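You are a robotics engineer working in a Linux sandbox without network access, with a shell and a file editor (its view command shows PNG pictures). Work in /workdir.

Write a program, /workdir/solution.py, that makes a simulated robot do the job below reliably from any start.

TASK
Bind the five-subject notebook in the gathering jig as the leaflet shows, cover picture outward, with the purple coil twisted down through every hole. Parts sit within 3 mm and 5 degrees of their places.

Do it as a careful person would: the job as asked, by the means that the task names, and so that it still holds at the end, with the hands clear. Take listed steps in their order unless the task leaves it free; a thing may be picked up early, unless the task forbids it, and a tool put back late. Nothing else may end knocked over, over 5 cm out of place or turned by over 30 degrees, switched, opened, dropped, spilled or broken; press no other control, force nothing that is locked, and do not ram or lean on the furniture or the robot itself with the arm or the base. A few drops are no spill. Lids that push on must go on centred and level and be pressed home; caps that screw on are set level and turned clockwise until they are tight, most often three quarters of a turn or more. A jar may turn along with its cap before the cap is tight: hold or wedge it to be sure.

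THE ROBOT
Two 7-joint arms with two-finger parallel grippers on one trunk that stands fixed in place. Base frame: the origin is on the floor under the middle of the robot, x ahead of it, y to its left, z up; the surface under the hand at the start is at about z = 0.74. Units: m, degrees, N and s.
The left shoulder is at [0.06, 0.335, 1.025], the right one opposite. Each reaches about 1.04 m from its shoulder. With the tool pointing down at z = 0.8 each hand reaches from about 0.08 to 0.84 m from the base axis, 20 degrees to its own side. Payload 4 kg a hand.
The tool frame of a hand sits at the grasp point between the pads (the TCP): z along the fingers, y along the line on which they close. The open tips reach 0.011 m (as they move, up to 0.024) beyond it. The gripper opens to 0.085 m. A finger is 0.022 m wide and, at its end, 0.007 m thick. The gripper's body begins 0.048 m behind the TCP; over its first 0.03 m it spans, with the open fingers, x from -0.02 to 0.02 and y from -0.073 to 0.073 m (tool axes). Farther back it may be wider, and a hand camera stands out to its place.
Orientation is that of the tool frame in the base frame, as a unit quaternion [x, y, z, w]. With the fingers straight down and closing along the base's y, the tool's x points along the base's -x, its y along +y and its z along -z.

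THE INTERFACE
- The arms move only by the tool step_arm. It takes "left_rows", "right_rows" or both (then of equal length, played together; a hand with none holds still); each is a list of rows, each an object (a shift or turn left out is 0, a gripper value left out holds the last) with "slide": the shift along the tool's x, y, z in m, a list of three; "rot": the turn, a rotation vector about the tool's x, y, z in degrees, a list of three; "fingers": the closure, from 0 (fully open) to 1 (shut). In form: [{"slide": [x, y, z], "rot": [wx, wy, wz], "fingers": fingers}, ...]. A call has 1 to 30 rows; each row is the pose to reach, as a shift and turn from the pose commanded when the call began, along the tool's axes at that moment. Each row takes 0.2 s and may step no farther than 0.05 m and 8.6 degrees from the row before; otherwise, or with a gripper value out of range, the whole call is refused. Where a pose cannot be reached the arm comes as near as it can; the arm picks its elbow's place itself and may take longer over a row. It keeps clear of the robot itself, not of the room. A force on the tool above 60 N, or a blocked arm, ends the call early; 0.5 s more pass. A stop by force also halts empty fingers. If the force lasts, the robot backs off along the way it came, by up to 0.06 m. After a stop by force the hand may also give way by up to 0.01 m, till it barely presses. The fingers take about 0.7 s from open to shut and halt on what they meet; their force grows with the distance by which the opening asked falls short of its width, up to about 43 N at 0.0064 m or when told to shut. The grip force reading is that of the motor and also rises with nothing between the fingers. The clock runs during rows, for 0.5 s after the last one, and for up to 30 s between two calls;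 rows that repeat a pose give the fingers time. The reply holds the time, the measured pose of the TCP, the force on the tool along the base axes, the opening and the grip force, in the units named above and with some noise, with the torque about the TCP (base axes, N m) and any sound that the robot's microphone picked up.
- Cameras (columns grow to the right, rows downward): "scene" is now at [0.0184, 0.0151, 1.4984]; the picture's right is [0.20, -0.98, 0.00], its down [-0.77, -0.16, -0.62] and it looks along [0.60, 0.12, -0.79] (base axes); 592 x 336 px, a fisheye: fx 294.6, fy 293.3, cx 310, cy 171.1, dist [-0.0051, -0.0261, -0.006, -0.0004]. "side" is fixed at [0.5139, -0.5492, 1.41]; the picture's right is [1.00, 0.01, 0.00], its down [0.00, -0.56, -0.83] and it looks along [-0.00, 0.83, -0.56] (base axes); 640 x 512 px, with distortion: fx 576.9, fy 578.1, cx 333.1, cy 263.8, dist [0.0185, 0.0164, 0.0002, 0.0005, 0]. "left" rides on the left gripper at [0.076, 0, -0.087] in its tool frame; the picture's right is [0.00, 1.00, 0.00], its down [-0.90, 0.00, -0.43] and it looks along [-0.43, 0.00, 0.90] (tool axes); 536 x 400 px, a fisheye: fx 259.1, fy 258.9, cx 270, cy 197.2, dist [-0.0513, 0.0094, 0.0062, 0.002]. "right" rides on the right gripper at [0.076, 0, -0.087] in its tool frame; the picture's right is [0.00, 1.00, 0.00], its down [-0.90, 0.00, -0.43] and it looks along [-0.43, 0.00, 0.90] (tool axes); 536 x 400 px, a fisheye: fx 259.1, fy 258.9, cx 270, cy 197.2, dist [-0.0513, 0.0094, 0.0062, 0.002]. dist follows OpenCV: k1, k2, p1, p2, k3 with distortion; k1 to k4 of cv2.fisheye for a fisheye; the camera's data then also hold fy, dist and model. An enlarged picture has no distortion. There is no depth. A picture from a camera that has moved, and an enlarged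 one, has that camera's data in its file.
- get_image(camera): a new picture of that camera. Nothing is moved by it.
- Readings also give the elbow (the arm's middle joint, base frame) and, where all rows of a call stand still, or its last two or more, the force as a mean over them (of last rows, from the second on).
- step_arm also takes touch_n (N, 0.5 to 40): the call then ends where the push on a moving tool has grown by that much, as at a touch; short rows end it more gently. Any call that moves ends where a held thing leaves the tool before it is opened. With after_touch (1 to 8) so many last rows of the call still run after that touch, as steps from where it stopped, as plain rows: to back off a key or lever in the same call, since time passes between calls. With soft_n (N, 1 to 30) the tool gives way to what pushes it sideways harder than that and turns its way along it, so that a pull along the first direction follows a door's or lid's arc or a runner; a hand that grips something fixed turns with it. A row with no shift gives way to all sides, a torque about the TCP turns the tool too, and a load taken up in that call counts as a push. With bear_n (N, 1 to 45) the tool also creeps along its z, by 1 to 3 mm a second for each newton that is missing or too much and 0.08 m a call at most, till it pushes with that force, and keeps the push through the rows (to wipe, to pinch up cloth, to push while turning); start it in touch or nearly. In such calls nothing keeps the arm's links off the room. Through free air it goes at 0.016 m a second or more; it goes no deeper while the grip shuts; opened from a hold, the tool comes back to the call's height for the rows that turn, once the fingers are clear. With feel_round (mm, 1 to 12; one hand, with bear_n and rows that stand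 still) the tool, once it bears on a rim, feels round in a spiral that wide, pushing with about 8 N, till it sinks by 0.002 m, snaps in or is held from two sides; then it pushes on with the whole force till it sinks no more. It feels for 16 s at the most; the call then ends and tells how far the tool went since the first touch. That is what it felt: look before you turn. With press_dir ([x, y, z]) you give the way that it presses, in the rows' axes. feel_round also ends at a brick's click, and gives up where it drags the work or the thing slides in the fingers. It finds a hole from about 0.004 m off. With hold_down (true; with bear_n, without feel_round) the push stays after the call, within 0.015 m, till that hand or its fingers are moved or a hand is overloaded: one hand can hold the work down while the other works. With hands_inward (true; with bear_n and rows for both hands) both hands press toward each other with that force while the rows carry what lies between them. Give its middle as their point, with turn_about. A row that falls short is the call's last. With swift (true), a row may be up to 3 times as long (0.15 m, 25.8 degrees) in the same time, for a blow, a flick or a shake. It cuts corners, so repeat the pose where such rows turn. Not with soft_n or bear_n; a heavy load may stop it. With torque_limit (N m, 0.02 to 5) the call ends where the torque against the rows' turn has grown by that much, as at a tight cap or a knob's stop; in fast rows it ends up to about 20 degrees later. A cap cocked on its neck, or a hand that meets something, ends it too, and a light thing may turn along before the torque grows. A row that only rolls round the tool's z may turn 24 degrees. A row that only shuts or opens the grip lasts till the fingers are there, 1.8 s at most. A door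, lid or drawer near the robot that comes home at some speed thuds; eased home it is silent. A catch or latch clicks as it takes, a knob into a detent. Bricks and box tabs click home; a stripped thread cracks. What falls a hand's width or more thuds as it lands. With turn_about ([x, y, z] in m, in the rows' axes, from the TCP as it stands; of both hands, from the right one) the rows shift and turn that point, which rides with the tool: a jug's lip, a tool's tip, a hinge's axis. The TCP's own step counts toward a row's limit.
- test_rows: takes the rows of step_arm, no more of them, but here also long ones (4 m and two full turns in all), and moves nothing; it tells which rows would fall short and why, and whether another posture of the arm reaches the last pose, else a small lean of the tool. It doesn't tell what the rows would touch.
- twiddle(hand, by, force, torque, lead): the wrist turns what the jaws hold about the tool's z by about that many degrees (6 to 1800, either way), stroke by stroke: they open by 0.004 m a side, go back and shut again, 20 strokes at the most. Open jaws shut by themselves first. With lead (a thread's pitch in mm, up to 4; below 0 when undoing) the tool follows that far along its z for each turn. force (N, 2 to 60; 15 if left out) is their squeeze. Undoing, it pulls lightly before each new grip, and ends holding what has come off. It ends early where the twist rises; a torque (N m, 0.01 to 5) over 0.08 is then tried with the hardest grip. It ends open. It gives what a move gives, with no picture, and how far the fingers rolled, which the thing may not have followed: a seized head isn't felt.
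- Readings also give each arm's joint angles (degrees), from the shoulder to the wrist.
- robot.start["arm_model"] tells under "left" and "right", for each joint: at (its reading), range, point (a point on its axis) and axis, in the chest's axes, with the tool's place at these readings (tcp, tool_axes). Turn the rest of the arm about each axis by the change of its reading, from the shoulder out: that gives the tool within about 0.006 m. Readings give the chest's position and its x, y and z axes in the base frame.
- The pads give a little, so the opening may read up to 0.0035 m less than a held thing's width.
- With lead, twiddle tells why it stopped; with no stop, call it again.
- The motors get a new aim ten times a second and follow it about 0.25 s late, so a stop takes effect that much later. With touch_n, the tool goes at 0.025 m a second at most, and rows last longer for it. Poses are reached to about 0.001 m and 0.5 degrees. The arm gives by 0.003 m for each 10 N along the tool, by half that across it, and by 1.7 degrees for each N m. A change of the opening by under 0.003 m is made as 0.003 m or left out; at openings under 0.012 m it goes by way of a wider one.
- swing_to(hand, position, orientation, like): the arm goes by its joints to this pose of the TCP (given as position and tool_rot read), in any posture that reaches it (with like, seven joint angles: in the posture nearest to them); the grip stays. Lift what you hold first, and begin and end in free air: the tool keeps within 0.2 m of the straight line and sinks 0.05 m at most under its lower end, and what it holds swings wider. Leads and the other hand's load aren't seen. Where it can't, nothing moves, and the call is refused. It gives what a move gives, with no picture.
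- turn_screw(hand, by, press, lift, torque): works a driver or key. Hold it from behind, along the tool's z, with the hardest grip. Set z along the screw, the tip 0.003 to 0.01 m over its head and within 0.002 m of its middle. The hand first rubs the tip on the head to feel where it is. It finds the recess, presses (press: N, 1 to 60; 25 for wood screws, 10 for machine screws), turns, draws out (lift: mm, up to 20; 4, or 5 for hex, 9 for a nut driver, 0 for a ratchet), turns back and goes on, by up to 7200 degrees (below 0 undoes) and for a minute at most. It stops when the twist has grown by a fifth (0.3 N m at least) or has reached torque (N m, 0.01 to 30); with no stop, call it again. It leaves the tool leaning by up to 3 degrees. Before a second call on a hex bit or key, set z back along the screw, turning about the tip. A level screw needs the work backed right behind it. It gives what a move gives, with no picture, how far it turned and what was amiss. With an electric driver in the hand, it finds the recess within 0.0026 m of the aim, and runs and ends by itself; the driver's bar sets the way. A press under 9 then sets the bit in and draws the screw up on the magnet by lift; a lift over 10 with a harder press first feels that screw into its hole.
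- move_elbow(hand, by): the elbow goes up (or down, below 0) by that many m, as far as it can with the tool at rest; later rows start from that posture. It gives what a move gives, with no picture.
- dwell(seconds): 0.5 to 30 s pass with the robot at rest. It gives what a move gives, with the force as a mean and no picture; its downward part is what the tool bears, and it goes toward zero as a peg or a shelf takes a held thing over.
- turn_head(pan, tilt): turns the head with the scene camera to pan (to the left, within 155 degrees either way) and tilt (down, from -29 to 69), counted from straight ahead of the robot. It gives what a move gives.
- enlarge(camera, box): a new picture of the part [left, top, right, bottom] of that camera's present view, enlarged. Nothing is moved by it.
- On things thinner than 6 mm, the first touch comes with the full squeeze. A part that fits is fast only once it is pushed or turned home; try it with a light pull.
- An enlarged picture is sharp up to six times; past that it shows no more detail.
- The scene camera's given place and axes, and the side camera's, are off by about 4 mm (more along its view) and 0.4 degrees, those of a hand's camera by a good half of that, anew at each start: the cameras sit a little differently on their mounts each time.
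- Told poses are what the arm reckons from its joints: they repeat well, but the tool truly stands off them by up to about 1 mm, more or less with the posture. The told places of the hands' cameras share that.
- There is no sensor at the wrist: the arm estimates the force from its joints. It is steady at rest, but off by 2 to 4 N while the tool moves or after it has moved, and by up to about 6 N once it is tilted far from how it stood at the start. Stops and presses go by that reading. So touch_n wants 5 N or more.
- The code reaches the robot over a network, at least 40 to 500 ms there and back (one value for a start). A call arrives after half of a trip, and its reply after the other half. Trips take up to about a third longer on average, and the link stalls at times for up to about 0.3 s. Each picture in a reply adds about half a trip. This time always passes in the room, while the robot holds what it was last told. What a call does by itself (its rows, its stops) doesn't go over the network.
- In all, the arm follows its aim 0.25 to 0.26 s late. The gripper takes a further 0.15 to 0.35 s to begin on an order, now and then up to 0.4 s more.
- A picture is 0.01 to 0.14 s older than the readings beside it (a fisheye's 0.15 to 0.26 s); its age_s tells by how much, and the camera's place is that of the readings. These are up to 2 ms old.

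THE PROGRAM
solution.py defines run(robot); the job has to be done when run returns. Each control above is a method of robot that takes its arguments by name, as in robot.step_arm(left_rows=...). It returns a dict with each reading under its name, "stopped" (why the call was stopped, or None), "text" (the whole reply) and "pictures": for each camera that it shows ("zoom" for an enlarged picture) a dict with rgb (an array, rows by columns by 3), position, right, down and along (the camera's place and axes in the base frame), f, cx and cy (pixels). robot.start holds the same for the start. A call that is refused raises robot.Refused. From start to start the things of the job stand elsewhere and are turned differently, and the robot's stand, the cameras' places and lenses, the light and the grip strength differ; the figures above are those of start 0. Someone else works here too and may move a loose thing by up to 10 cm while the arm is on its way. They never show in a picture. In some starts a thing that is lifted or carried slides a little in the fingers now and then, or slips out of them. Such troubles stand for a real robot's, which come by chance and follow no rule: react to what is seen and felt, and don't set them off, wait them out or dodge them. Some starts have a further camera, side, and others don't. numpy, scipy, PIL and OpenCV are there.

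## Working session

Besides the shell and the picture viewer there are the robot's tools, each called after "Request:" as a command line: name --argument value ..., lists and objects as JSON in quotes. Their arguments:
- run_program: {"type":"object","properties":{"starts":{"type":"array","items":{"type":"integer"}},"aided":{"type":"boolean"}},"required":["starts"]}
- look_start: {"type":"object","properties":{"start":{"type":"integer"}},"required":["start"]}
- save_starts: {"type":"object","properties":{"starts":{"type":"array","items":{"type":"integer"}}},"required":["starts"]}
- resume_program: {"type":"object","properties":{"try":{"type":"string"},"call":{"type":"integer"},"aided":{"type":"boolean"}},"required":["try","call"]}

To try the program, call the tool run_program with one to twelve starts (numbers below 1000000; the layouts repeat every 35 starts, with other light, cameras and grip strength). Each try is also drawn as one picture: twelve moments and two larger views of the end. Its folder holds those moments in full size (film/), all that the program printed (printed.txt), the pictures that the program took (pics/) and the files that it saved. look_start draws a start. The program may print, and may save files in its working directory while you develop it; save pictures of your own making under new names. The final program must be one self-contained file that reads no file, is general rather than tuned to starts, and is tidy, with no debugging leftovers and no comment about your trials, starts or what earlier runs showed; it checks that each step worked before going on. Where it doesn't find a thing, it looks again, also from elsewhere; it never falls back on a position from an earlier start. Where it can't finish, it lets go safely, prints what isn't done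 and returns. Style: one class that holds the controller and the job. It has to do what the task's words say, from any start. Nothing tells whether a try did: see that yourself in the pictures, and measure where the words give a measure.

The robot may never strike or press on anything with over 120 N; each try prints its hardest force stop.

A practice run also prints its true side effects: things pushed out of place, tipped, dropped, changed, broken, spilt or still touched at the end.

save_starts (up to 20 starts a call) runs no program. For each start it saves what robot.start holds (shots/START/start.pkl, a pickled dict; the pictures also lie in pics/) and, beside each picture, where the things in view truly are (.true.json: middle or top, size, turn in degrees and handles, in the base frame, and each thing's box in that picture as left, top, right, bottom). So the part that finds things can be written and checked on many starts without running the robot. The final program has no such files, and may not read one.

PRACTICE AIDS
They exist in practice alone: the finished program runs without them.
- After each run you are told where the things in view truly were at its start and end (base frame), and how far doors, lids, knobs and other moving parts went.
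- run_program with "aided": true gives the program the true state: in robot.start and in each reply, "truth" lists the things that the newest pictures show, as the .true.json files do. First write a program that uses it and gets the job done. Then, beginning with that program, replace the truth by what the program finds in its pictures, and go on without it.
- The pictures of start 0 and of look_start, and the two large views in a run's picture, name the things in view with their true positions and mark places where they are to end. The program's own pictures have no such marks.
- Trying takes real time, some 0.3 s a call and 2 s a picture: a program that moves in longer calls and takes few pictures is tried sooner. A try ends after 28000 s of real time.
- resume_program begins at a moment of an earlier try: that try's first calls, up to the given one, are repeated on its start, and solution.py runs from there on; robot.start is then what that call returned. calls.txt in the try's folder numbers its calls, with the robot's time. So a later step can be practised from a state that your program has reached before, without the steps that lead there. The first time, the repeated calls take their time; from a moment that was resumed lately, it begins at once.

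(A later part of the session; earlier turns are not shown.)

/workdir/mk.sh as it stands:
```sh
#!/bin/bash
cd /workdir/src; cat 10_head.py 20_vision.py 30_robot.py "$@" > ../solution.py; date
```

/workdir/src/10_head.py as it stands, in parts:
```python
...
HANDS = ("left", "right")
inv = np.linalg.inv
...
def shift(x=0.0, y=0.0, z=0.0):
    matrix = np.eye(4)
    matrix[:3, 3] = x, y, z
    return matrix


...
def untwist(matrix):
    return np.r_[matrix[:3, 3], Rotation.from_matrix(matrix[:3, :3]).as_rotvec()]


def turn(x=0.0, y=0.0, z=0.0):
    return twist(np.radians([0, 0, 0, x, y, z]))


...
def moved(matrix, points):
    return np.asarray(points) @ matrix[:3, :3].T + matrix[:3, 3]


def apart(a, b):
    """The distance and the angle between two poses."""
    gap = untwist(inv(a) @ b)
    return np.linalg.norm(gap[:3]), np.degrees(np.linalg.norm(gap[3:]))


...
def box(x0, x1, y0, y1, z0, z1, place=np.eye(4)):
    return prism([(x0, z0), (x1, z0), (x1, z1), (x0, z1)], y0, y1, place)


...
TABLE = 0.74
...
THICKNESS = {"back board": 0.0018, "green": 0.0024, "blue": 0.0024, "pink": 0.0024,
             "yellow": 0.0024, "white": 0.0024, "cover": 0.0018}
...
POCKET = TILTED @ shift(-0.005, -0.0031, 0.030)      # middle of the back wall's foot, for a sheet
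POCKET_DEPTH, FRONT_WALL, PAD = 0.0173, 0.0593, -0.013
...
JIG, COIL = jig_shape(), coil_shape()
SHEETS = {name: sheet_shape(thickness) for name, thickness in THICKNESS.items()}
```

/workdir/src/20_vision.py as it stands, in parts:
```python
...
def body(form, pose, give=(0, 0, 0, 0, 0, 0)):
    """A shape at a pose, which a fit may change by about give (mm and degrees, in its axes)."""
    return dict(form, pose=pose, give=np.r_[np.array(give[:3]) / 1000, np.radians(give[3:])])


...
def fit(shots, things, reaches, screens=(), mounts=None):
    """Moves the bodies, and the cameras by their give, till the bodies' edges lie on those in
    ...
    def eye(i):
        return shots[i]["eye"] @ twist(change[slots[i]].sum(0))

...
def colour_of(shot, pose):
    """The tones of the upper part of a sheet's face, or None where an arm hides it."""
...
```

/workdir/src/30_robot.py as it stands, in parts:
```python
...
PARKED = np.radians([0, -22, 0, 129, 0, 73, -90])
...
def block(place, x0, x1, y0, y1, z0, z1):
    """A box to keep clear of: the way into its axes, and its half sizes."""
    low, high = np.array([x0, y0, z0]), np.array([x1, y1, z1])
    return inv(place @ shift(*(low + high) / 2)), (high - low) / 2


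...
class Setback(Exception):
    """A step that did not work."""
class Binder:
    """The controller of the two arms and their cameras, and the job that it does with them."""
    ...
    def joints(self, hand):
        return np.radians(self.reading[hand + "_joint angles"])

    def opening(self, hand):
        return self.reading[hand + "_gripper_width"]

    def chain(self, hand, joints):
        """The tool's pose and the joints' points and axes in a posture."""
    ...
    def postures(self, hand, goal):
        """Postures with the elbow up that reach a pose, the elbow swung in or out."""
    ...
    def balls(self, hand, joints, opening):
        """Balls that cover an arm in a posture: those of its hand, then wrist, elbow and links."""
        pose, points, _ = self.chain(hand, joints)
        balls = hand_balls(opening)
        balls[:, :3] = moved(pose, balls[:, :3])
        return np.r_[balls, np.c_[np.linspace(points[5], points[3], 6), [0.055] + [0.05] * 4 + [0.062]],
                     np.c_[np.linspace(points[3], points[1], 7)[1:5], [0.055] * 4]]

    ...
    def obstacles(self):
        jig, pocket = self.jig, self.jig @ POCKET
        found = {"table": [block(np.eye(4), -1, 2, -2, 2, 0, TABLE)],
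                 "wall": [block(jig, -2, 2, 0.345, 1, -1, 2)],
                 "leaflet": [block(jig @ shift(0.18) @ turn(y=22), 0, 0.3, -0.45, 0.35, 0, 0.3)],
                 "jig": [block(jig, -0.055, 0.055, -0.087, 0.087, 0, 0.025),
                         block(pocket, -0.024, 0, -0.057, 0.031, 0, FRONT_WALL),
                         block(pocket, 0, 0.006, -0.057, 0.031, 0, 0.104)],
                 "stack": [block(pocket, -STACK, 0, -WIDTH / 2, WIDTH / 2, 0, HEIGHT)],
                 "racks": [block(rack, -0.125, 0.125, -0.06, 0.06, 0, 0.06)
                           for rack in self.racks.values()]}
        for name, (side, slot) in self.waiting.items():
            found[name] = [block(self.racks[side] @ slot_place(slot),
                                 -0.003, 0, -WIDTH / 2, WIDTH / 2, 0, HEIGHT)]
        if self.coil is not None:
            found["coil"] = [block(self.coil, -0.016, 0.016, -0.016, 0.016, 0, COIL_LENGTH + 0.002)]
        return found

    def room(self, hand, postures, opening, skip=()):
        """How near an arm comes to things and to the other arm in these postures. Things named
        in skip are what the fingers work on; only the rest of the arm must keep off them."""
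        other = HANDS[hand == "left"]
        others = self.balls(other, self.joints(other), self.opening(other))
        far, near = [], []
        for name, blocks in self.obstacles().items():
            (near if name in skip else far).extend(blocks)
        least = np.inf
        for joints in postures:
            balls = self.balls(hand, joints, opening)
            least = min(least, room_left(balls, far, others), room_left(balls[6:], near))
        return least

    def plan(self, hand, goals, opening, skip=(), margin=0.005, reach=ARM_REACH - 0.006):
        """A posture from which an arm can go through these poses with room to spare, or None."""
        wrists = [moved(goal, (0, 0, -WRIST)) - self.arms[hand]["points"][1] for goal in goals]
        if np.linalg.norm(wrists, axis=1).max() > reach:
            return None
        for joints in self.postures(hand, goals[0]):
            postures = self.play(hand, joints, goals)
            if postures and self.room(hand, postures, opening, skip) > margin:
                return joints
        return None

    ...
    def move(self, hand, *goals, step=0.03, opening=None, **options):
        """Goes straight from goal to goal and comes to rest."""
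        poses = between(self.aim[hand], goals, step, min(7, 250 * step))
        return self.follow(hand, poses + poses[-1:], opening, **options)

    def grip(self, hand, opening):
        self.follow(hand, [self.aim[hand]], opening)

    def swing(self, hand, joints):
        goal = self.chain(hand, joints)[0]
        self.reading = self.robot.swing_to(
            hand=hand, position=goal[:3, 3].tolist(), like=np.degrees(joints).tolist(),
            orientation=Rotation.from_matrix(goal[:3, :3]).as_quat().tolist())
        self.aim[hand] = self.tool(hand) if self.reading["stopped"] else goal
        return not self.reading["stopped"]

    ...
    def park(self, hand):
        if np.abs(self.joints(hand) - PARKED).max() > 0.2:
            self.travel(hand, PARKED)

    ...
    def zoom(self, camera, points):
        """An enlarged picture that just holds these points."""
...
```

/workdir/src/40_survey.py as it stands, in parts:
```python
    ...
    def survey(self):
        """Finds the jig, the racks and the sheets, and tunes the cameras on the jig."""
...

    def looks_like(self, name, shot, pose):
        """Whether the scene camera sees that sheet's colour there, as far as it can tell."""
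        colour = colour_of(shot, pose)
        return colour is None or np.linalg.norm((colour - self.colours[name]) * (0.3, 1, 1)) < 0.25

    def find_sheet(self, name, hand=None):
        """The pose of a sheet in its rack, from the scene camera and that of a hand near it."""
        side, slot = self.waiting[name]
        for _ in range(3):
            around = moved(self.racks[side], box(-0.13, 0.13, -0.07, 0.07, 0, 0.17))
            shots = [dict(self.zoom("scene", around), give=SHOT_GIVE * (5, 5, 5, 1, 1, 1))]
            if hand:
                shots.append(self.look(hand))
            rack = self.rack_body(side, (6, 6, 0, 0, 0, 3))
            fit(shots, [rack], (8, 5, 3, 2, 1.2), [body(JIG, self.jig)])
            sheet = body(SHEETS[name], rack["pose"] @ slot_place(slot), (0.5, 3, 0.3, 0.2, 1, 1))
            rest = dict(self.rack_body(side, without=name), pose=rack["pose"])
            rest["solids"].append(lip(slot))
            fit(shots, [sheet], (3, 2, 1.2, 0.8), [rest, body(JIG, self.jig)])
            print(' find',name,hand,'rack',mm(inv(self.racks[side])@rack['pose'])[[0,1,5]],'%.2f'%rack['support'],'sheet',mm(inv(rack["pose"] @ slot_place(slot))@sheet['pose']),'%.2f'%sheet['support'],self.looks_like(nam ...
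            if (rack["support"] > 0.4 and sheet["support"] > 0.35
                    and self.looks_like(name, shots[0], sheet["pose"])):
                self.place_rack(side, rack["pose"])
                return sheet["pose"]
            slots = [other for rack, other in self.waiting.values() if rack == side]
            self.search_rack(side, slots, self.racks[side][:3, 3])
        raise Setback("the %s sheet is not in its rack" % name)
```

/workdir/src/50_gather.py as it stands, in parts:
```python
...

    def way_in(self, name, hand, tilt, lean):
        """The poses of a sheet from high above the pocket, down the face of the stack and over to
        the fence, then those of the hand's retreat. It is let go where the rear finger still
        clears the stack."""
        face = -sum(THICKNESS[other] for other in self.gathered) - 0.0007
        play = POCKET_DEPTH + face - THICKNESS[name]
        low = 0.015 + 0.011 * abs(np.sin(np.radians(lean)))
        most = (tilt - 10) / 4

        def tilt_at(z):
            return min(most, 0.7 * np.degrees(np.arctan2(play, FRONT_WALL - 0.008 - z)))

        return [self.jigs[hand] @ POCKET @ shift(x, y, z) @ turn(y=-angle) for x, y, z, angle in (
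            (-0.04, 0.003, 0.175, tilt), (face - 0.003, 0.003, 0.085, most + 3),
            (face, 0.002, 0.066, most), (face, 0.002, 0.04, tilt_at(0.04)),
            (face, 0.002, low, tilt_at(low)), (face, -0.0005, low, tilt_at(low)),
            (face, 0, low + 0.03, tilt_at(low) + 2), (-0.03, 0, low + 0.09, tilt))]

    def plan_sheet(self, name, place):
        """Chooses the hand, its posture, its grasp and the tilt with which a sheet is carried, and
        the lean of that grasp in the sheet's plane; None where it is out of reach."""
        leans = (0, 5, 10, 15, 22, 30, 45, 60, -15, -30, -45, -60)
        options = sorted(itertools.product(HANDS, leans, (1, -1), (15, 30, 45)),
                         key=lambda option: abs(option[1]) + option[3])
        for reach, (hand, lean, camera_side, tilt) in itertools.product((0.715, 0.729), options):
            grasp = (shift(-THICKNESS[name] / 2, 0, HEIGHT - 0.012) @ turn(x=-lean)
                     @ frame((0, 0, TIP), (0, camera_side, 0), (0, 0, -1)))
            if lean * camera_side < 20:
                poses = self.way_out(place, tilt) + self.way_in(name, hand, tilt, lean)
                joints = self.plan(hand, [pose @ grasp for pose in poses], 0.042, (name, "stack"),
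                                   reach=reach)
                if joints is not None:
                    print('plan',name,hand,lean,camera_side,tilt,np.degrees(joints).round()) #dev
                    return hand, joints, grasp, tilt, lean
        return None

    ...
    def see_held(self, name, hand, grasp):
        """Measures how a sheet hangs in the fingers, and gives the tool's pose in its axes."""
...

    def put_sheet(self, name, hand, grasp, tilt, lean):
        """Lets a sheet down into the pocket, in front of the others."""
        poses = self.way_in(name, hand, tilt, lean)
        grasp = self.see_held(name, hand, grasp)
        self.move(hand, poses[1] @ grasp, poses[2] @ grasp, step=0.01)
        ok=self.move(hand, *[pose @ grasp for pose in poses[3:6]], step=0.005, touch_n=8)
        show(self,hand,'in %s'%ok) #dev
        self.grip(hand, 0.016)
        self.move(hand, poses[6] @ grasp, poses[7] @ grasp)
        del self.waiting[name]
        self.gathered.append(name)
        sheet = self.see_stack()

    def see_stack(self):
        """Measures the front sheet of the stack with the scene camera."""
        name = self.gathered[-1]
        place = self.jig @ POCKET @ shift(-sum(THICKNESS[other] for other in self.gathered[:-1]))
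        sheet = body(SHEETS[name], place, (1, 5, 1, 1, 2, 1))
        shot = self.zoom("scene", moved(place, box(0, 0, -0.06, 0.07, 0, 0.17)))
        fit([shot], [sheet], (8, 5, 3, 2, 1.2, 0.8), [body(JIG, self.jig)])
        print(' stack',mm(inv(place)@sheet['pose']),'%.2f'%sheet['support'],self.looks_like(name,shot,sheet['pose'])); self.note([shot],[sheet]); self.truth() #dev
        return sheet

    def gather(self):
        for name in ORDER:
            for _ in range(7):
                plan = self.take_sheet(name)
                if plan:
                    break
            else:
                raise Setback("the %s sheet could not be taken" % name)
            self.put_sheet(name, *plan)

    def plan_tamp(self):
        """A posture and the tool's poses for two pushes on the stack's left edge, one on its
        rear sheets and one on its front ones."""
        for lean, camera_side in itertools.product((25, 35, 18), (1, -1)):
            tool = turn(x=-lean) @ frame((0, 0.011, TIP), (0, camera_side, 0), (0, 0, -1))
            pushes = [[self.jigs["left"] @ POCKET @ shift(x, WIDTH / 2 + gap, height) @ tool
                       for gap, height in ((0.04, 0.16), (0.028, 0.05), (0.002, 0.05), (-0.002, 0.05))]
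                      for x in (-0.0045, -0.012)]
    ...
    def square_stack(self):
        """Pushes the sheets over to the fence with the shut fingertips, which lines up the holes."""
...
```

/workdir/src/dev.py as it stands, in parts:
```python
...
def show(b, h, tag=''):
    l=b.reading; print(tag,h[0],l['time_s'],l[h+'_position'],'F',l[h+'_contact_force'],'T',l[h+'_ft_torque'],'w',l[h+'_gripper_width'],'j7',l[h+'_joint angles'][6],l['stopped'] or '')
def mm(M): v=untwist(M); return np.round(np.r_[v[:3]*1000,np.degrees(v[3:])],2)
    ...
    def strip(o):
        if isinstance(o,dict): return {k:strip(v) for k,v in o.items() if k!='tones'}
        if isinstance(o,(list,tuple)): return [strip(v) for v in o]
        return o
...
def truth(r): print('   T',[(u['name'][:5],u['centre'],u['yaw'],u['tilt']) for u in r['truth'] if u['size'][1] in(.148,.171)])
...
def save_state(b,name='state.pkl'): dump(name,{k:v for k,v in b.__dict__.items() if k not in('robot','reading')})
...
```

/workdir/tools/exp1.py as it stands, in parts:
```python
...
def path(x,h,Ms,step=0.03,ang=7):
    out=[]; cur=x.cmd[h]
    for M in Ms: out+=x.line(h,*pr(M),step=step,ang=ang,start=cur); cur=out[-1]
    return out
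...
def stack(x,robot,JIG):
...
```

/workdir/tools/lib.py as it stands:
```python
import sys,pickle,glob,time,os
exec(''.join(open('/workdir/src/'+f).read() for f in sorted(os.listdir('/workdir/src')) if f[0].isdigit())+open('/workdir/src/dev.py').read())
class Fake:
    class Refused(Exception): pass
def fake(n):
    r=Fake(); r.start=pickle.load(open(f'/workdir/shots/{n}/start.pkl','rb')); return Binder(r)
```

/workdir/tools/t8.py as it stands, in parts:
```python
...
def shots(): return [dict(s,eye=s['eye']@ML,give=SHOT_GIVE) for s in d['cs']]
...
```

```bash
cd /workdir; python - <<'EOF'
import re
p='src/30_robot.py'; s=open(p).read()
s=s.replace('''        found = {"table": [block(np.eye(4), -1, 2, -2, 2, 0, TABLE)],
''','''        found = {"table": [block(np.eye(4), -1, 2, -2, 2, 0, TABLE)],
                 "trunk": [block(np.eye(4), -0.2, 0.14, -0.16, 0.16, 0, 1.6)],
''')
s=s.replace('''    def room(self, hand, postures, opening, skip=()):
        """How near an arm comes to things and to the other arm in these postures. Things named
        in skip are what the fingers work on; only the rest of the arm must keep off them."""
        other = HANDS[hand == "left"]
        others = self.balls(other, self.joints(other), self.opening(other))
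''','''    def room(self, hand, postures, opening, skip=(), alone=False):
        """How near an arm comes in these postures to things and to the other arm, which counts as
        parked if it is to work alone. Things named in skip are what the fingers work on; only the
        rest of the arm must keep off them."""
        other = HANDS[hand == "left"]
        others = self.balls(other, PARKED if alone else self.joints(other), self.opening(other))
''')
s=s.replace("self.room(hand, postures, opening, skip) > margin","self.room(hand, postures, opening, skip, alone=True) > margin")
s=s.replace('''    def swing(self, hand, joints):
        goal = self.chain(hand, joints)[0]
        self.reading = self.robot.swing_to(
            hand=hand, position=goal[:3, 3].tolist(), like=np.degrees(joints).tolist(),
            orientation=Rotation.from_matrix(goal[:3, :3]).as_quat().tolist())
''','''    def swing(self, hand, joints, splits=2):
        """Goes to a posture by the joints, in parts if need be, and tells whether it got there."""
        goal = self.chain(hand, joints)[0]
        try:
            self.reading = self.robot.swing_to(
                hand=hand, position=goal[:3, 3].tolist(), like=np.degrees(joints).tolist(),
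                orientation=Rotation.from_matrix(goal[:3, :3]).as_quat().tolist())
        except self.robot.Refused:
            print('REFUSED swing',hand,np.degrees(self.joints(hand)).round(),np.degrees(joints).round()) #dev
            return splits > 0 and all(self.swing(hand, stop, splits - 1)
                                      for stop in ((self.joints(hand) + joints) / 2, joints))
''')
open(p,'w').write(s)

p='src/50_gather.py'; s=open(p).read()
a=s.index('    def way_in('); b=s.index('    def plan_sheet(')
s=s[:a]+'''    def way_in(self, name, hand, tilt, lean):
        """The poses of a sheet from high above the pocket down the face of the stack, then those of
        the hand's retreat. While the pocket has play, it is set down with its top held forward,
        which leaves room for the rear finger; the last ones are let go with it above the stack."""
        face = -sum(THICKNESS[other] for other in self.gathered) - 0.0007
        play = POCKET_DEPTH + face - THICKNESS[name]
        most = max((tilt - 10) / 4, 6.5 * (play > 0.007))
        low = 0.0015 if play > 0.007 else 0.015 + 0.011 * abs(np.sin(np.radians(lean)))

        def tilt_at(z):
            return min(most, 0.75 * np.degrees(np.arctan2(play, FRONT_WALL - 0.008 - z)))

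        last = min(6.5, tilt_at(low))
        return [self.jigs[hand] @ POCKET @ shift(x, 0.002, z) @ turn(y=-angle) for x, z, angle in (
            (-0.04, 0.175, tilt), (face - 0.003, 0.085, most + 3), (face, 0.066, most),
            (face, 0.04, tilt_at(0.04)), (face, low, last),
            (face - 0.025 * np.radians(last), low + 0.025, last), (-0.01, 0.13, tilt))]

'''+s[b:]
a=s.index('    def put_sheet('); b=s.index('    def gather(')
s=s[:a]+'''    def put_sheet(self, name, hand, grasp, tilt, lean):
        """Lets a sheet down into the pocket, in front of the others."""
        above, over, mouth, inside, down, off, away = self.way_in(name, hand, tilt, lean)
        for _ in range(3):
            grasp = self.see_held(name, hand, grasp)
            self.move(hand, over @ grasp, step=0.01)
            self.move(hand, mouth @ grasp, inside @ grasp, down @ grasp, step=0.005, touch_n=8)
            show(self,hand,'in %.1f'%(1000*apart(self.aim[hand], down @ grasp)[0])) #dev
            if apart(self.aim[hand], down @ grasp)[0] < 0.004:
                break
            self.move(hand, self.aim[hand] @ inv(grasp) @ shift(z=0.02) @ grasp, over @ grasp, step=0.01)
        else:
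            raise Setback("the %s sheet does not go into the pocket" % name)
        self.grip(hand, 0.013)
        self.move(hand, off @ grasp, step=0.01)
        self.move(hand, away @ grasp)
        del self.waiting[name]
        self.gathered.append(name)
        for _ in range(3):
            if self.see_stack()[4] > -np.radians(5):
                return
            before, near = [shift(x) @ down @ shift(z=-0.012) @ grasp for x in (-0.055, -0.002)]
            self.move(hand, shift(z=0.07) @ before, before, opening=0)
            self.move(hand, near, step=0.005, touch_n=8)
            self.move(hand, before, shift(z=0.07) @ before, away @ grasp)
        raise Setback("the %s sheet does not lie against the others" % name)

    def see_stack(self):
        """How far the front sheet is off its place in the pocket, as the scene camera sees it."""
        name = self.gathered[-1]
        place = self.jig @ POCKET @ shift(-sum(THICKNESS[other] for other in self.gathered[:-1]))
        for hand in HANDS + (None,):
            shot = self.zoom("scene", moved(place, box(-0.04, 0, -0.06, 0.08, 0, 0.17)))
            sheets = [body(SHEETS[name], place @ shift(y=y) @ turn(y=-tilt), (1, 5, 1, 1, 3, 1))
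                      for y in (0.002, 0.009, 0.016) for tilt in (0, 7, 14)]
            for sheet in sheets:
                fit([shot], [sheet], (5, 3, 2, 1.2, 0.8), [body(JIG, self.jig)])
            sheets = [sheet for sheet in sheets if self.looks_like(name, shot, sheet["pose"], self.gathered)]
            sheet = max(sheets, key=lambda sheet: sheet["support"], default=None)
            if sheet: print(' stack',mm(inv(place)@sheet['pose']),'%.2f'%sheet['support'],(colour_of(shot,sheet['pose'])-self.colours[name]).round(2)) #dev
            self.note([shot],[sheet] if sheet else []); self.truth() #dev
            if sheet and sheet["support"] > 0.5:
                return untwist(inv(place) @ sheet["pose"])
            if hand:
                self.park(hand)
        raise Setback("the %s sheet is not seen in the pocket" % name)

'''+s[b:]
open(p,'w').write(s)

p='src/40_survey.py'; s=open(p).read()
a=s.index('    def looks_like('); b=s.index('    def find_sheet(')
s=s[:a]+'''    def looks_like(self, name, shot, pose, rivals):
        """Whether the scene camera sees that sheet's colour there rather than a rival's, as far
        as it can tell."""
        colour = colour_of(shot, pose)
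        if colour is None:
            return True
        gaps = {other: np.linalg.norm((colour - self.colours[other]) * (0.3, 1, 1)) for other in rivals}
        return gaps[name] < min(0.45, min(gaps.values()) + 0.1)

'''+s[b:]
s=s.replace('self.looks_like(name, shots[0], sheet["pose"])','self.looks_like(name, shots[0], sheet["pose"], self.waiting)')
open(p,'w').write(s)
EOF
grep -n "looks_like" src/*0_*.py | cut -c1-150; python tools/h4.py | grep -v '^tamp'
```

```text
src/40_survey.py:104:    def looks_like(self, name, shot, pose, rivals):
src/40_survey.py:127:            print(' find',name,hand,'rack',mm(inv(self.racks[side])@rack['pose'])[[0,1,5]],'%.2f'%rack['support'],'sheet',mm(inv(
src/40_survey.py:129:                    and self.looks_like(name, shots[0], sheet["pose"], self.waiting)):
src/50_gather.py:163:            sheets = [sheet for sheet in sheets if self.looks_like(name, shot, sheet["pose"], self.gathered)]
0  l0/15 l0/30 r-30/15 l0/15 l0/15 l10/15 l0/15 0.3s
1  l0/15 l0/30 r-45/15 l0/15 l0/30 l22/30 l0/30 6.7s
2  r-45/15 l5/30 r-45/15 l5/15 l10/30 r-45/30 r-60/15 1.9s
3  l10/15 l0/15 r-45/15 l0/15 l0/15 l22/15 l0/15 0.3s
4  l30/15 l0/30 r-45/30 l0/15 l10/15 r-30/30 l0/15 0.4s
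5  l0/15 l-15/30 l10/15 l0/15 l0/15 l0/15 l0/15 0.3s
6  l0/15 l0/15 l30/15 l0/15 l0/15 l15/15 l0/15 0.3s
7  l0/15 l0/15 l10/15 l0/15 l0/15 l0/15 l0/15 0.4s
8  l0/15 l5/30 l22/15 l0/15 l0/15 l10/15 l0/15 1.1s
9  l0/15 l0/15 l22/15 l0/15 l0/15 l10/15 l0/15 0.3s
10  l5/15 l-15/30 l30/15 l0/15 l0/15 l15/15 l0/15 0.3s
11  l10/15 l-15/45 l22/15 l0/15 l0/30 l5/30 l5/30 0.4s
12  l5/30 PULL l0/30 r-45/15 l5/15 l10/30 l45/30 l5/30 1.8s
13  l0/15 l0/15 l10/15 l0/15 l0/15 l0/15 l0/15 0.3s
14  l0/15 l0/15 r-30/15 l0/15 l0/15 l15/30 l0/15 0.5s
15  l5/15 l0/15 l22/15 l0/15 l0/15 l10/15 l0/15 0.3s
16  l0/15 l0/15 l15/15 l0/15 l0/15 l0/15 l0/15 0.3s
17  l0/15 l0/30 r-60/15 l0/15 l0/30 l22/15 l0/30 2.2s
18  l22/15 l0/45 l45/30 l5/15 l10/30 l30/30 l5/30 3.4s
19  l15/15 PULL l0/30 l30/30 l0/15 l10/15 l15/30 l0/15 0.4s
```

```bash
cd /workdir; cat >> src/dev.py <<'EOF'
import builtins
say=builtins.print
if not globals().get('OFFLINE') and not __import__('os').path.exists('/workdir/src/10_head.py') or __import__('os').getcwd()!='/workdir':
    def print(*a,**k):
        with open('log.txt','a') as f: say(*a,**k,file=f)
        if a and isinstance(a[0],str) and a[0].strip()[:4].isupper() and len(a[0].strip())>3: say(*a,**k)
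EOF
cat > src/y3.py <<'EOF'


def run(robot):
    b=Binder(robot)
    try:
        b.survey(); print('surveyed',b.reading['time_s'])
        b.gather(); b.square_stack()
    except Setback as e:
        print('SETBACK',e)
    b.log=[]; save_state(b); say([l for l in open('log.txt') if l.startswith('   T')][-1].strip())
EOF
sed -i 's/show(self,hand,.LOST.); print/print("LOST",name); show(self,hand,"lost"); print/; s/show(self,hand,.missed.) #dev/print("MISSED",name); show(self,hand,"missed") #dev/' src/50_gather.py
./mk.sh 40_survey.py 50_gather.py dev.py y3.py
```

```text
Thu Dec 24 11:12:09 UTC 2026
```

Request:
run_program --starts '[1,12,7,18,2,19]' --aided true

```text
start 1: the program ran to its end; ended at 409 s after 186 calls; force stops 0; side effects: none; picture: runs/029_start1/film.png
truly, at the start (base frame, m): back board middle [0.597, 0.011, 0.829], turned -106.0 degrees; punched section middle [0.722, 0.453, 0.829], turned -59.0 degrees; punched section middle [0.716, -0.023, 0.829], turned -106.0 degrees; punched section middle [0.616, 0.39, 0.829], turned -59.0 degrees; punched section middle [0.537, 0.028, 0.829], turned -106.0 degrees; punched section middle [0.656, -0.006, 0.829], turned -106.0 degrees; front cover middle [0.669, 0.422, 0.829], turned -59.0 degrees; short binding coil middle [0.551, 0.351, 0.837], turned -59.0 degrees; sample board middle [0.563, -0.178, 0.755], turned -90.0 degrees; collating rack middle [0.617, 0.005, 0.77], turned -106.0 degrees; sample board middle [0.563, -0.26, 0.755], turned -90.0 degrees
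truly, at the end (base frame, m): back board middle [0.67, 0.189, 0.843], turned -90.0 degrees; punched section middle [0.668, 0.189, 0.843], turned -90.0 degrees; punched section middle [0.666, 0.189, 0.844], turned -90.0 degrees; punched section middle [0.663, 0.189, 0.844], turned -90.0 degrees; punched section middle [0.661, 0.189, 0.845], turned -90.0 degrees; punched section middle [0.659, 0.189, 0.845], turned -90.0 degrees; front cover middle [0.656, 0.189, 0.845], turned -90.0 degrees; short binding coil middle [0.551, 0.351, 0.837], turned -59.0 degrees; collating rack middle [0.634, 0.401, 0.78], turned -59.0 degrees; collating rack middle [0.617, 0.005, 0.77], turned -106.0 degrees; leaflet middle [0.97, 0.089, 0.873], turned -95.0 degrees; back cover middle [0.533, -0.47, 0.774], turned 180.0 degrees; sample board middle [0.563, -0.342, 0.755], turned -91.0 degrees; sample board middle [0.563, -0.26, 0.755], turned -90.0 degrees; cover rest middle [0.533, -0.47, 0.747], turned -90.0 degrees
T b(-1.1 0.1 -0.5|0 80) p(-3.0 0.1 -0.8|0 80) p(-5.2 0.1 -0.2|0 80) p(-8.1 0.1 -0.7|0 80) p(-10.3 0.1 -0.1|0 80) p(-12.2 0.1 -0.4|0 80) f(-15.2 0.1 -0.9|0 80)

start 12: the program ran to its end; ended at 405 s after 201 calls; force stops 0; side effects: none; picture: runs/029_start12/film.png
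truly, at the start (base frame, m): back board middle [0.599, -0.074, 0.829], turned -106.0 degrees; punched section middle [0.76, 0.318, 0.829], turned -105.0 degrees; punched section middle [0.718, -0.108, 0.829], turned -106.0 degrees; punched section middle [0.641, 0.351, 0.829], turned -105.0 degrees; punched section middle [0.539, -0.057, 0.829], turned -106.0 degrees; punched section middle [0.659, -0.091, 0.829], turned -106.0 degrees; front cover middle [0.701, 0.335, 0.829], turned -105.0 degrees; short binding coil middle [0.568, 0.371, 0.837], turned -105.0 degrees; sample board middle [0.563, -0.228, 0.755], turned -90.0 degrees; sample board middle [0.563, -0.31, 0.755], turned -90.0 degrees; collating rack middle [0.619, -0.08, 0.77], turned -106.0 degrees; drying rack middle [0.641, -0.31, 0.747], turned -90.0 degrees; sample board middle [0.563, -0.392, 0.755], turned -91.0 degrees; sample board middle [0.719, -0.228, 0.755], turned -91.0 degrees; collating rack middle [0.661, 0.346, 0.78], turned -105.0 degrees; sample board middle [0.719, -0.31, 0.755], turned -89.0 degrees
truly, at the end (base frame, m): back board middle [0.67, 0.139, 0.843], turned -90.0 degrees; punched section middle [0.668, 0.144, 0.843], turned -90.0 degrees; punched section middle [0.666, 0.144, 0.844], turned -90.0 degrees; punched section middle [0.663, 0.139, 0.844], turned -90.0 degrees; punched section middle [0.661, 0.139, 0.845], turned -90.0 degrees; punched section middle [0.658, 0.139, 0.845], turned -90.0 degrees; front cover middle [0.656, 0.139, 0.845], turned -90.0 degrees; short binding coil middle [0.561, 0.373, 0.837], turned -105.0 degrees; collating rack middle [0.655, 0.348, 0.78], turned -105.0 degrees; leaflet middle [0.973, 0.248, 0.873], turned -85.0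 degrees; collating rack middle [0.619, -0.08, 0.77], turned -106.0 degrees; sample board middle [0.563, -0.31, 0.755], turned -90.0 degrees; sample board middle [0.563, -0.392, 0.755], turned -91.0 degrees
T b(-1.1 0.1 -0.5|0 80) p(-3.0 5.1 -0.8|0 80) p(-5.2 5.1 -0.2|0 80) p(-8.1 0.1 -0.7|0 80) p(-10.3 0.1 -0.1|0 80) p(-13.2 0.1 -0.6|0 80) f(-15.2 0.1 -0.9|0 80)

start 7: the program ran to its end; ended at 342 s after 185 calls; force stops 0; side effects: none; picture: runs/029_start7/film.png
truly, at the start (base frame, m): back board middle [0.483, -0.037, 0.829], turned -89.0 degrees; punched section middle [0.69, 0.301, 0.829], turned -102.0 degrees; punched section middle [0.607, -0.035, 0.829], turned -89.0 degrees; punched section middle [0.569, 0.327, 0.829], turned -102.0 degrees; punched section middle [0.421, -0.037, 0.829], turned -89.0 degrees; punched section middle [0.545, -0.036, 0.829], turned -89.0 degrees; front cover middle [0.63, 0.314, 0.829], turned -102.0 degrees; short binding coil middle [0.495, 0.342, 0.837], turned -102.0 degrees; collating rack middle [0.504, -0.036, 0.77], turned -89.0 degrees; sample board middle [0.463, -0.228, 0.755], turned -90.0 degrees; sample board middle [0.619, -0.228, 0.755], turned -91.0 degrees; collating rack middle [0.59, 0.322, 0.78], turned -102.0 degrees; sample board middle [0.463, -0.31, 0.755], turned -90.0 degrees; drying rack middle [0.541, -0.31, 0.747], turned -90.0 degrees; sample board middle [0.619, -0.31, 0.755], turned -89.0 degrees; sample board middle [0.463, -0.392, 0.755], turned -91.0 degrees
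truly, at the end (base frame, m): back board middle [0.57, 0.139, 0.843], turned -90.0 degrees; punched section middle [0.568, 0.139, 0.843], turned -90.0 degrees; punched section middle [0.565, 0.139, 0.844], turned -90.0 degrees; punched section middle [0.563, 0.139, 0.844], turned -90.0 degrees; punched section middle [0.56, 0.139, 0.845], turned -89.0 degrees; punched section middle [0.558, 0.139, 0.845], turned -89.0 degrees; front cover middle [0.556, 0.139, 0.846], turned -89.0 degrees; short binding coil middle [0.495, 0.342, 0.837], turned -102.0 degrees; collating rack middle [0.59, 0.322, 0.78], turned -102.0 degrees; collating rack middle [0.504, -0.036, 0.77], turned -89.0 degrees; leaflet middle [0.865, 0.055, 0.873], turned -95.0 degrees; sample board middle [0.463, -0.31, 0.755], turned -90.0 degrees; sample board middle [0.463, -0.392, 0.755], turned -91.0 degrees; sample board middle [0.463, -0.228, 0.755], turned -90.0 degrees; back cover middle [0.433, -0.52, 0.774], turned 180.0 degrees; cover rest middle [0.433, -0.52, 0.747], turned -90.0 degrees
T b(-1.1 0.1 -0.5|0 80) p(-3.0 0.1 -0.8|0 80) p(-6.2 0.1 -0.4|0 80) p(-8.1 0.1 -0.7|0 80) p(-11.3 0.1 -0.2|1 80) p(-13.2 0.1 -0.6|1 80) f(-15.4 0.1 0.0|1 80)

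start 18: the program ran to its end; ended at 403 s after 199 calls; force stops 0; side effects: none; picture: runs/029_start18/film.png
truly, at the start (base frame, m): back board middle [0.656, -0.047, 0.829], turned -80.0 degrees; punched section middle [0.715, 0.402, 0.829], turned -81.0 degrees; punched section middle [0.778, -0.027, 0.829], turned -80.0 degrees; punched section middle [0.593, 0.382, 0.829], turned -81.0 degrees; punched section middle [0.594, -0.058, 0.829], turned -80.0 degrees; punched section middle [0.717, -0.037, 0.829], turned -80.0 degrees; front cover middle [0.654, 0.392, 0.829], turned -81.0 degrees; short binding coil middle [0.518, 0.37, 0.837], turned -81.0 degrees
truly, at the end (base frame, m): back board middle [0.67, 0.139, 0.843], turned -90.0 degrees; punched section middle [0.668, 0.139, 0.843], turned -90.0 degrees; punched section middle [0.666, 0.139, 0.844], turned -90.0 degrees; punched section middle [0.663, 0.139, 0.844], turned -90.0 degrees; punched section middle [0.661, 0.139, 0.845], turned -90.0 degrees; punched section middle [0.659, 0.139, 0.845], turned -90.0 degrees; front cover middle [0.656, 0.141, 0.845], turned -90.0 degrees; short binding coil middle [0.518, 0.37, 0.837], turned -81.0 degrees; collating rack middle [0.614, 0.385, 0.78], turned -81.0 degrees; leaflet middle [0.965, 0.191, 0.873], turned -97.0 degrees; collating rack middle [0.677, -0.044, 0.77], turned -80.0 degrees; sample board middle [0.563, -0.31, 0.755], turned -90.0 degrees; sample board middle [0.563, -0.392, 0.755], turned -91.0 degrees
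LOST yellow
T b(-1.1 0.1 -0.5|0 80) p(-3.0 0.1 -0.8|0 80) p(-5.2 0.1 -0.2|0 80) p(-8.1 0.1 -0.7|0 80) p(-10.3 0.1 -0.1|0 80) p(-12.2 0.1 -0.4|0 80) f(-15.2 2.1 -0.9|0 80)

start 2: the program ran to its end; ended at 386 s after 188 calls; force stops 0; side effects: none; picture: runs/029_start2/film.png
truly, at the start (base frame, m): back board middle [0.661, -0.08, 0.829], turned -105.0 degrees; punched section middle [0.713, 0.353, 0.829], turned -96.0 degrees; punched section middle [0.78, -0.111, 0.829], turned -105.0 degrees; punched section middle [0.59, 0.366, 0.829], turned -96.0 degrees; punched section middle [0.6, -0.064, 0.829], turned -105.0 degrees; punched section middle [0.72, -0.095, 0.829], turned -105.0 degrees; front cover middle [0.652, 0.359, 0.829], turned -96.0 degrees; short binding coil middle [0.514, 0.374, 0.837], turned -96.0 degrees; sample board middle [0.563, -0.228, 0.755], turned -90.0 degrees; sample board middle [0.563, -0.31, 0.755], turned -90.0 degrees; collating rack middle [0.611, 0.363, 0.78], turned -96.0 degrees; sample board middle [0.563, -0.392, 0.755], turned -91.0 degrees; collating rack middle [0.681, -0.085, 0.77], turned -105.0 degrees; drying rack middle [0.641, -0.31, 0.747], turned -90.0 degrees
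truly, at the end (base frame, m): back board middle [0.67, 0.139, 0.843], turned -90.0 degrees; punched section middle [0.668, 0.139, 0.843], turned -90.0 degrees; punched section middle [0.666, 0.139, 0.844], turned -90.0 degrees; punched section middle [0.663, 0.139, 0.844], turned -90.0 degrees; punched section middle [0.661, 0.139, 0.845], turned -90.0 degrees; punched section middle [0.658, 0.139, 0.845], turned -90.0 degrees; front cover middle [0.656, 0.139, 0.845], turned -90.0 degrees; short binding coil middle [0.514, 0.374, 0.837], turned -96.0 degrees; collating rack middle [0.611, 0.363, 0.78], turned -96.0 degrees; leaflet middle [0.971, 0.222, 0.873], turned -94.0 degrees; collating rack middle [0.681, -0.085, 0.77], turned -105.0 degrees; sample board middle [0.563, -0.31, 0.755], turned -90.0 degrees; sample board middle [0.563, -0.392, 0.755], turned -91.0 degrees
T b(-1.1 0.1 -0.5|0 80) p(-3.0 0.1 -0.8|0 80) p(-5.2 0.1 -0.2|0 80) p(-8.1 0.1 -0.7|0 80) p(-10.3 0.1 -0.1|0 80) p(-13.2 0.1 -0.6|0 80) f(-15.2 0.1 -0.9|0 80)

start 19: the program ran to its end; ended at 199 s after 90 calls; force stops 0; side effects: none; picture: runs/029_start19/film.png
truly, at the start (base frame, m): back board middle [0.627, -0.059, 0.829], turned -75.0 degrees; punched section middle [0.752, 0.383, 0.829], turned -85.0 degrees; punched section middle [0.747, -0.028, 0.829], turned -75.0 degrees; punched section middle [0.629, 0.372, 0.829], turned -85.0 degrees; punched section middle [0.567, -0.075, 0.829], turned -75.0 degrees; punched section middle [0.687, -0.044, 0.829], turned -75.0 degrees; front cover middle [0.691, 0.377, 0.829], turned -85.0 degrees; short binding coil middle [0.553, 0.366, 0.837], turned -85.0 degrees; sample board middle [0.513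, -0.228, 0.755], turned -90.0 degrees; sample board middle [0.513, -0.31, 0.755], turned -90.0 degrees; collating rack middle [0.65, 0.374, 0.78], turned -85.0 degrees; collating rack middle [0.647, -0.054, 0.77], turned -75.0 degrees; drying rack middle [0.591, -0.31, 0.747], turned -90.0 degrees; sample board middle [0.669, -0.228, 0.755], turned -91.0 degrees; sample board middle [0.513, -0.392, 0.755], turned -91.0 degrees; sample board middle [0.669, -0.31, 0.755], turned -89.0 degrees
truly, at the end (base frame, m): back board middle [0.62, 0.14, 0.843], turned -90.0 degrees; punched section middle [0.743, 0.382, 0.829], turned -85.0 degrees; punched section middle [0.747, -0.028, 0.829], turned -75.0 degrees; punched section middle [0.62, 0.373, 0.829], turned -85.0 degrees; punched section middle [0.567, -0.075, 0.829], turned -75.0 degrees; punched section middle [0.687, -0.044, 0.829], turned -75.0 degrees; front cover middle [0.682, 0.377, 0.829], turned -85.0 degrees; short binding coil middle [0.544, 0.365, 0.837], turned -85.0 degrees; collating rack middle [0.641, 0.374, 0.78], turned -85.0 degrees; leaflet middle [0.908, 0.198, 0.873], turned -89.0 degrees; sample board middle [0.513, -0.31, 0.755], turned -90.0 degrees; sample board middle [0.513, -0.392, 0.755], turned -91.0 degrees; sample board middle [0.513, -0.228, 0.755], turned -90.0 degrees; back cover middle [0.483, -0.52, 0.774], turned 180.0 degrees; cover rest middle [0.483, -0.52, 0.747], turned -90.0 degrees
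SETBACK the left rack is out of reach
T b(-1.1 1.1 -0.5|0 80)
```

```bash
cd /workdir/runs; tail -22 029_start12/log.txt | cut -c1-180; echo; tail -16 029_start18/log.txt | cut -c1-180; echo;  grep -B6 -A14 LOST 029_start18/log.txt | cut -c1-330; echo; tail -24 029_start19/log.txt | grep -v '\[n' | cut -c1-180
```

```text
   [n037 t358]
 find cover left rack [0.19 0.   0.04] 0.57 sheet [-0.44  0.61  0.04  0.12  0.23 -0.26] 0.76 True
   [n038 t360]
shut l 364.5 [0.693, 0.341, 0.9157] F [-1.0, -0.5, 0.1] T [-0.05, -0.18, 0.3] w 0.0016 j7 -71.4 
 held [-0.67  0.07  0.61 -0.35  0.22  0.55] 0.80
   [n039 t370]
in 0.0 l 375.7 [0.6695, 0.1445, 0.9478] F [0.0, -0.4, -0.4] T [-0.03, -0.19, -0.04] w 0.002 j7 -105.7 
 stack [ 0.18  1.75 -0.37 -0.05 -0.   -1.02] 0.88 [ 0.12 -0.22 -0.24]
   [n040 t381]
   T b(-1.1 2.1 -0.5|0 80) p(-3.0 1.1 -0.8|0 80) p(-6.2 1.1 -0.4|0 80) p(-8.1 2.1 -0.7|0 80) p(-10.3 1.1 -0.1|0 80) p(-13.2 3.1 -0.6|0 80) f(-15.2 2.1 -0.9|0 80)
tamp 25 1
pre l 390.3 [0.665, 0.214, 0.8382] F [-2.0, -0.7, 0.0] T [0.13, -0.14, 0.16] w 0.0 j7 -87.2 
tamp l 392.8 [0.6645, 0.2119, 0.8381] F [-2.5, 2.4, 1.2] T [0.2, 0.04, -0.05] w 0.0 j7 -87.5 
[-0.35  2.05 -0.47  0.32  0.25  0.04]
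   T b(-1.1 0.1 -0.5|0 80) p(-3.0 0.1 -0.8|0 80) p(-5.2 0.1 -0.2|0 80) p(-8.1 0.1 -0.7|0 80) p(-10.3 0.1 -0.1|0 80) p(-13.2 3.1 -0.6|0 80) f(-15.2 2.1 -0.9|0 80)
pre l 398.4 [0.6575, 0.2141, 0.8394] F [-1.8, -0.3, 0.1] T [0.13, -0.17, 0.24] w 0.0 j7 -87.4 
tamp l 400.9 [0.6572, 0.2118, 0.8392] F [-1.9, 2.9, 0.4] T [0.05, 0.1, 0.11] w 0.0 j7 -87.7 
[-0.23  1.96 -0.69  0.32  0.25  0.04]
   T b(-1.1 0.1 -0.5|0 80) p(-3.0 5.1 -0.8|0 80) p(-5.2 5.1 -0.2|0 80) p(-8.1 0.1 -0.7|0 80) p(-10.3 0.1 -0.1|0 80) p(-12.2 0.1 -0.4|0 80) f(-14.2 0.1 -0.8|0 80)
 stack [ 0.41  0.52 -0.2  -0.12 -0.55 -0.73] 0.73 [ 0.14 -0.22 -0.25]
   [n041 t405]
   T b(-1.1 0.1 -0.5|0 80) p(-3.0 5.1 -0.8|0 80) p(-5.2 5.1 -0.2|0 80) p(-8.1 0.1 -0.7|0 80) p(-10.3 0.1 -0.1|0 80) p(-13.2 0.1 -0.6|0 80) f(-15.2 0.1 -0.9|0 80)

in 0.0 l 366.0 [0.6702, 0.1417, 0.944] F [-0.8, -0.2, -0.8] T [0.03, -0.06, 0.08] w 0.0015 j7 72.6 
 stack [ 0.06  0.69  0.08  0.17 -0.64 -0.03] 0.78 [-0.02 -0.19 -0.23]
   [n039 t371]
   T b(-1.1 2.1 -0.5|0 80) p(-3.0 3.1 -0.8|0 80) p(-6.2 2.1 -0.4|0 80) p(-8.1 1.1 -0.7|0 80) p(-10.3 1.1 -0.1|0 80) p(-13.2 8.1 -0.6|0 80) f(-15.2 1.1 -0.9|0 80)
tamp 25 1
pre l 387.1 [0.6656, 0.2134, 0.8372] F [-0.4, 2.7, -0.9] T [-0.35, 0.07, 0.2] w 0.0 j7 -87.2 
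tamp l 389.7 [0.6657, 0.2117, 0.837] F [-0.7, 6.6, -0.9] T [-0.5, 0.04, 0.25] w 0.0 j7 -87.4 
[ 0.19  2.46 -0.73  0.4  -0.18 -0.02]
   T b(-1.1 0.1 -0.5|0 80) p(-3.0 0.1 -0.8|0 80) p(-5.2 0.1 -0.2|0 80) p(-8.1 0.1 -0.7|0 80) p(-10.3 0.1 -0.1|0 80) p(-13.2 6.1 -0.6|0 80) f(-15.2 1.1 -0.9|0 80)
pre l 395.4 [0.6583, 0.2134, 0.8388] F [-3.3, 1.9, 1.6] T [-0.15, -0.3, 0.39] w 0.0 j7 -86.6 
tamp l 397.9 [0.6586, 0.2114, 0.8385] F [-4.1, 5.4, 1.8] T [-0.24, -0.33, 0.23] w 0.0 j7 -87.8 
[ 0.33  2.25 -0.58  0.48 -0.1  -0.04]
   T b(-1.1 0.1 -0.5|0 80) p(-3.0 0.1 -0.8|0 80) p(-5.2 0.1 -0.2|0 80) p(-8.1 0.1 -0.7|0 80) p(-10.3 0.1 -0.1|0 80) p(-12.2 0.1 -0.4|0 80) f(-14.4 0.1 0.2|0 80)
 stack [ 0.41  1.85 -0.54 -0.04 -0.29 -0.81] 0.86 [ 0.01 -0.2  -0.23]
   [n040 t402]
   T b(-1.1 0.1 -0.5|0 80) p(-3.0 0.1 -0.8|0 80) p(-5.2 0.1 -0.2|0 80) p(-8.1 0.1 -0.7|0 80) p(-10.3 0.1 -0.1|0 80) p(-12.2 0.1 -0.4|0 80) f(-15.2 2.1 -0.9|0 80)

plan yellow left 10 1 30 [  38.   37.    1.   63.    1.   65. -136.]
 find yellow left rack [-2.15  0.05 -0.17] 0.61 sheet [ 0.19  0.11 -0.01 -0.07 -0.18 -0.21] 0.85 True
   [n022 t267]
 find yellow left rack [-0.23 -0.48 -0.04] 0.61 sheet [ 0.05  0.24 -0.05 -0.04 -0.07 -0.12] 0.82 True
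   [n023 t269]
shut l 274.2 [0.5906, -0.0536, 0.9152] F [-0.7, -0.8, 0.3] T [0.21, -0.09, 0.2] w 0.0022 j7 -129.0 
LOST yellow
lost l 276.1 [0.5766, -0.0564, 0.9689] F [0.5, -0.1, 0.0] T [-0.01, 0.1, -0.15] w 0.0 j7 -132.0 stopped in row 7 (left hand): the held thing left the tool; the commanded pose is now the measured one
time_s: 276.1
left_position: [0.5766, -0.0564, 0.9689]
left_tool_rot: [0.646, 0.758, -0.036, 0.083]
left_contact_force: [0.5, -0.1, 0.0]
left_ft_torque: [-0.01, 0.1, -0.15]
left_gripper_width: 0.0
left_gripper_force: 19.6
left_joint angles: [34.2, 43.0, -0.1, 57.9, -5.3, 70.1, -132.0]
left_elbow: [0
   T b(-3.0 2.1 -0.8|0 77) p(-5.2 3.1 -0.2|0 77) p(-7.2 2.1 -0.5|0 77) p(-10.1 1.1 -1.1|0 77) p(-71.5 -196.9 -27.1|10 78)
   [n024 t276]
 find yellow None rack [ 2.42  0.03 -0.07] 0.49 sheet [-0.07 -0.15 -0.01 -0.13  1.35  0.06] 0.87 True
   [n025 t280]

shut l 175.4 [0.6354, 0.3701, 0.9152] F [-1.4, 2.1, 0.2] T [-0.22, -0.43, -0.1] w 0.0025 j7 -90.2 
 find green None rack [ 2.73 -4.22  0.23] 0.30 sheet [ 0.03  0.12  0.01  0.02  0.39 -0.11] 0.49 True
search left 0.69 [648.11 374.05 740.     0.     0.     6.  ]
 find green None rack [-1.08 -0.79 -0.13] 0.65 sheet [-0.01 -0.11  0.    0.03 -0.09  0.34] 0.81 True
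 find pink None rack [0.25 0.04 0.03] 0.66 sheet [-0.04  0.05  0.02  0.18  0.29  0.6 ] 0.80 True
plan pink left 0 1 15 [ -4.  37.   0.  61.   0.  82. -91.]
 find pink left rack [-1.06  0.21 -0.04] 0.72 sheet [-0.3  -2.22  0.07  0.11  0.35  0.19] 0.72 True
 find pink left rack [0.09 0.04 0.05] 0.72 sheet [-0.54 -2.78  0.11  0.09  0.29 -0.16] 0.76 True
shut l 191.6 [0.6319, 0.3688, 0.9149] F [-0.9, 0.9, 0.8] T [-0.15, -0.23, -0.15] w 0.0025 j7 -90.4 
 find green None rack [ 3.14 -3.24 -0.19] 0.32 sheet [ 0.03  0.1   0.01 -0.01  0.29 -0.15] 0.47 True
search left 0.67 [640.2  373.67 740.     0.     0.     6.  ]
 find green None rack [-0.72 -0.35 -0.16] 0.69 sheet [-0.01 -0.14  0.    0.03 -0.12  0.19] 0.83 True
 find pink None rack [-0.05 -0.01 -0.  ] 0.69 sheet [-0.04  0.16  0.02  0.17  0.23  0.56] 0.79 True
plan pink left 0 1 15 [ -4.  36.   0.  63.   0.  81. -91.]
SETBACK the left rack is out of reach
```

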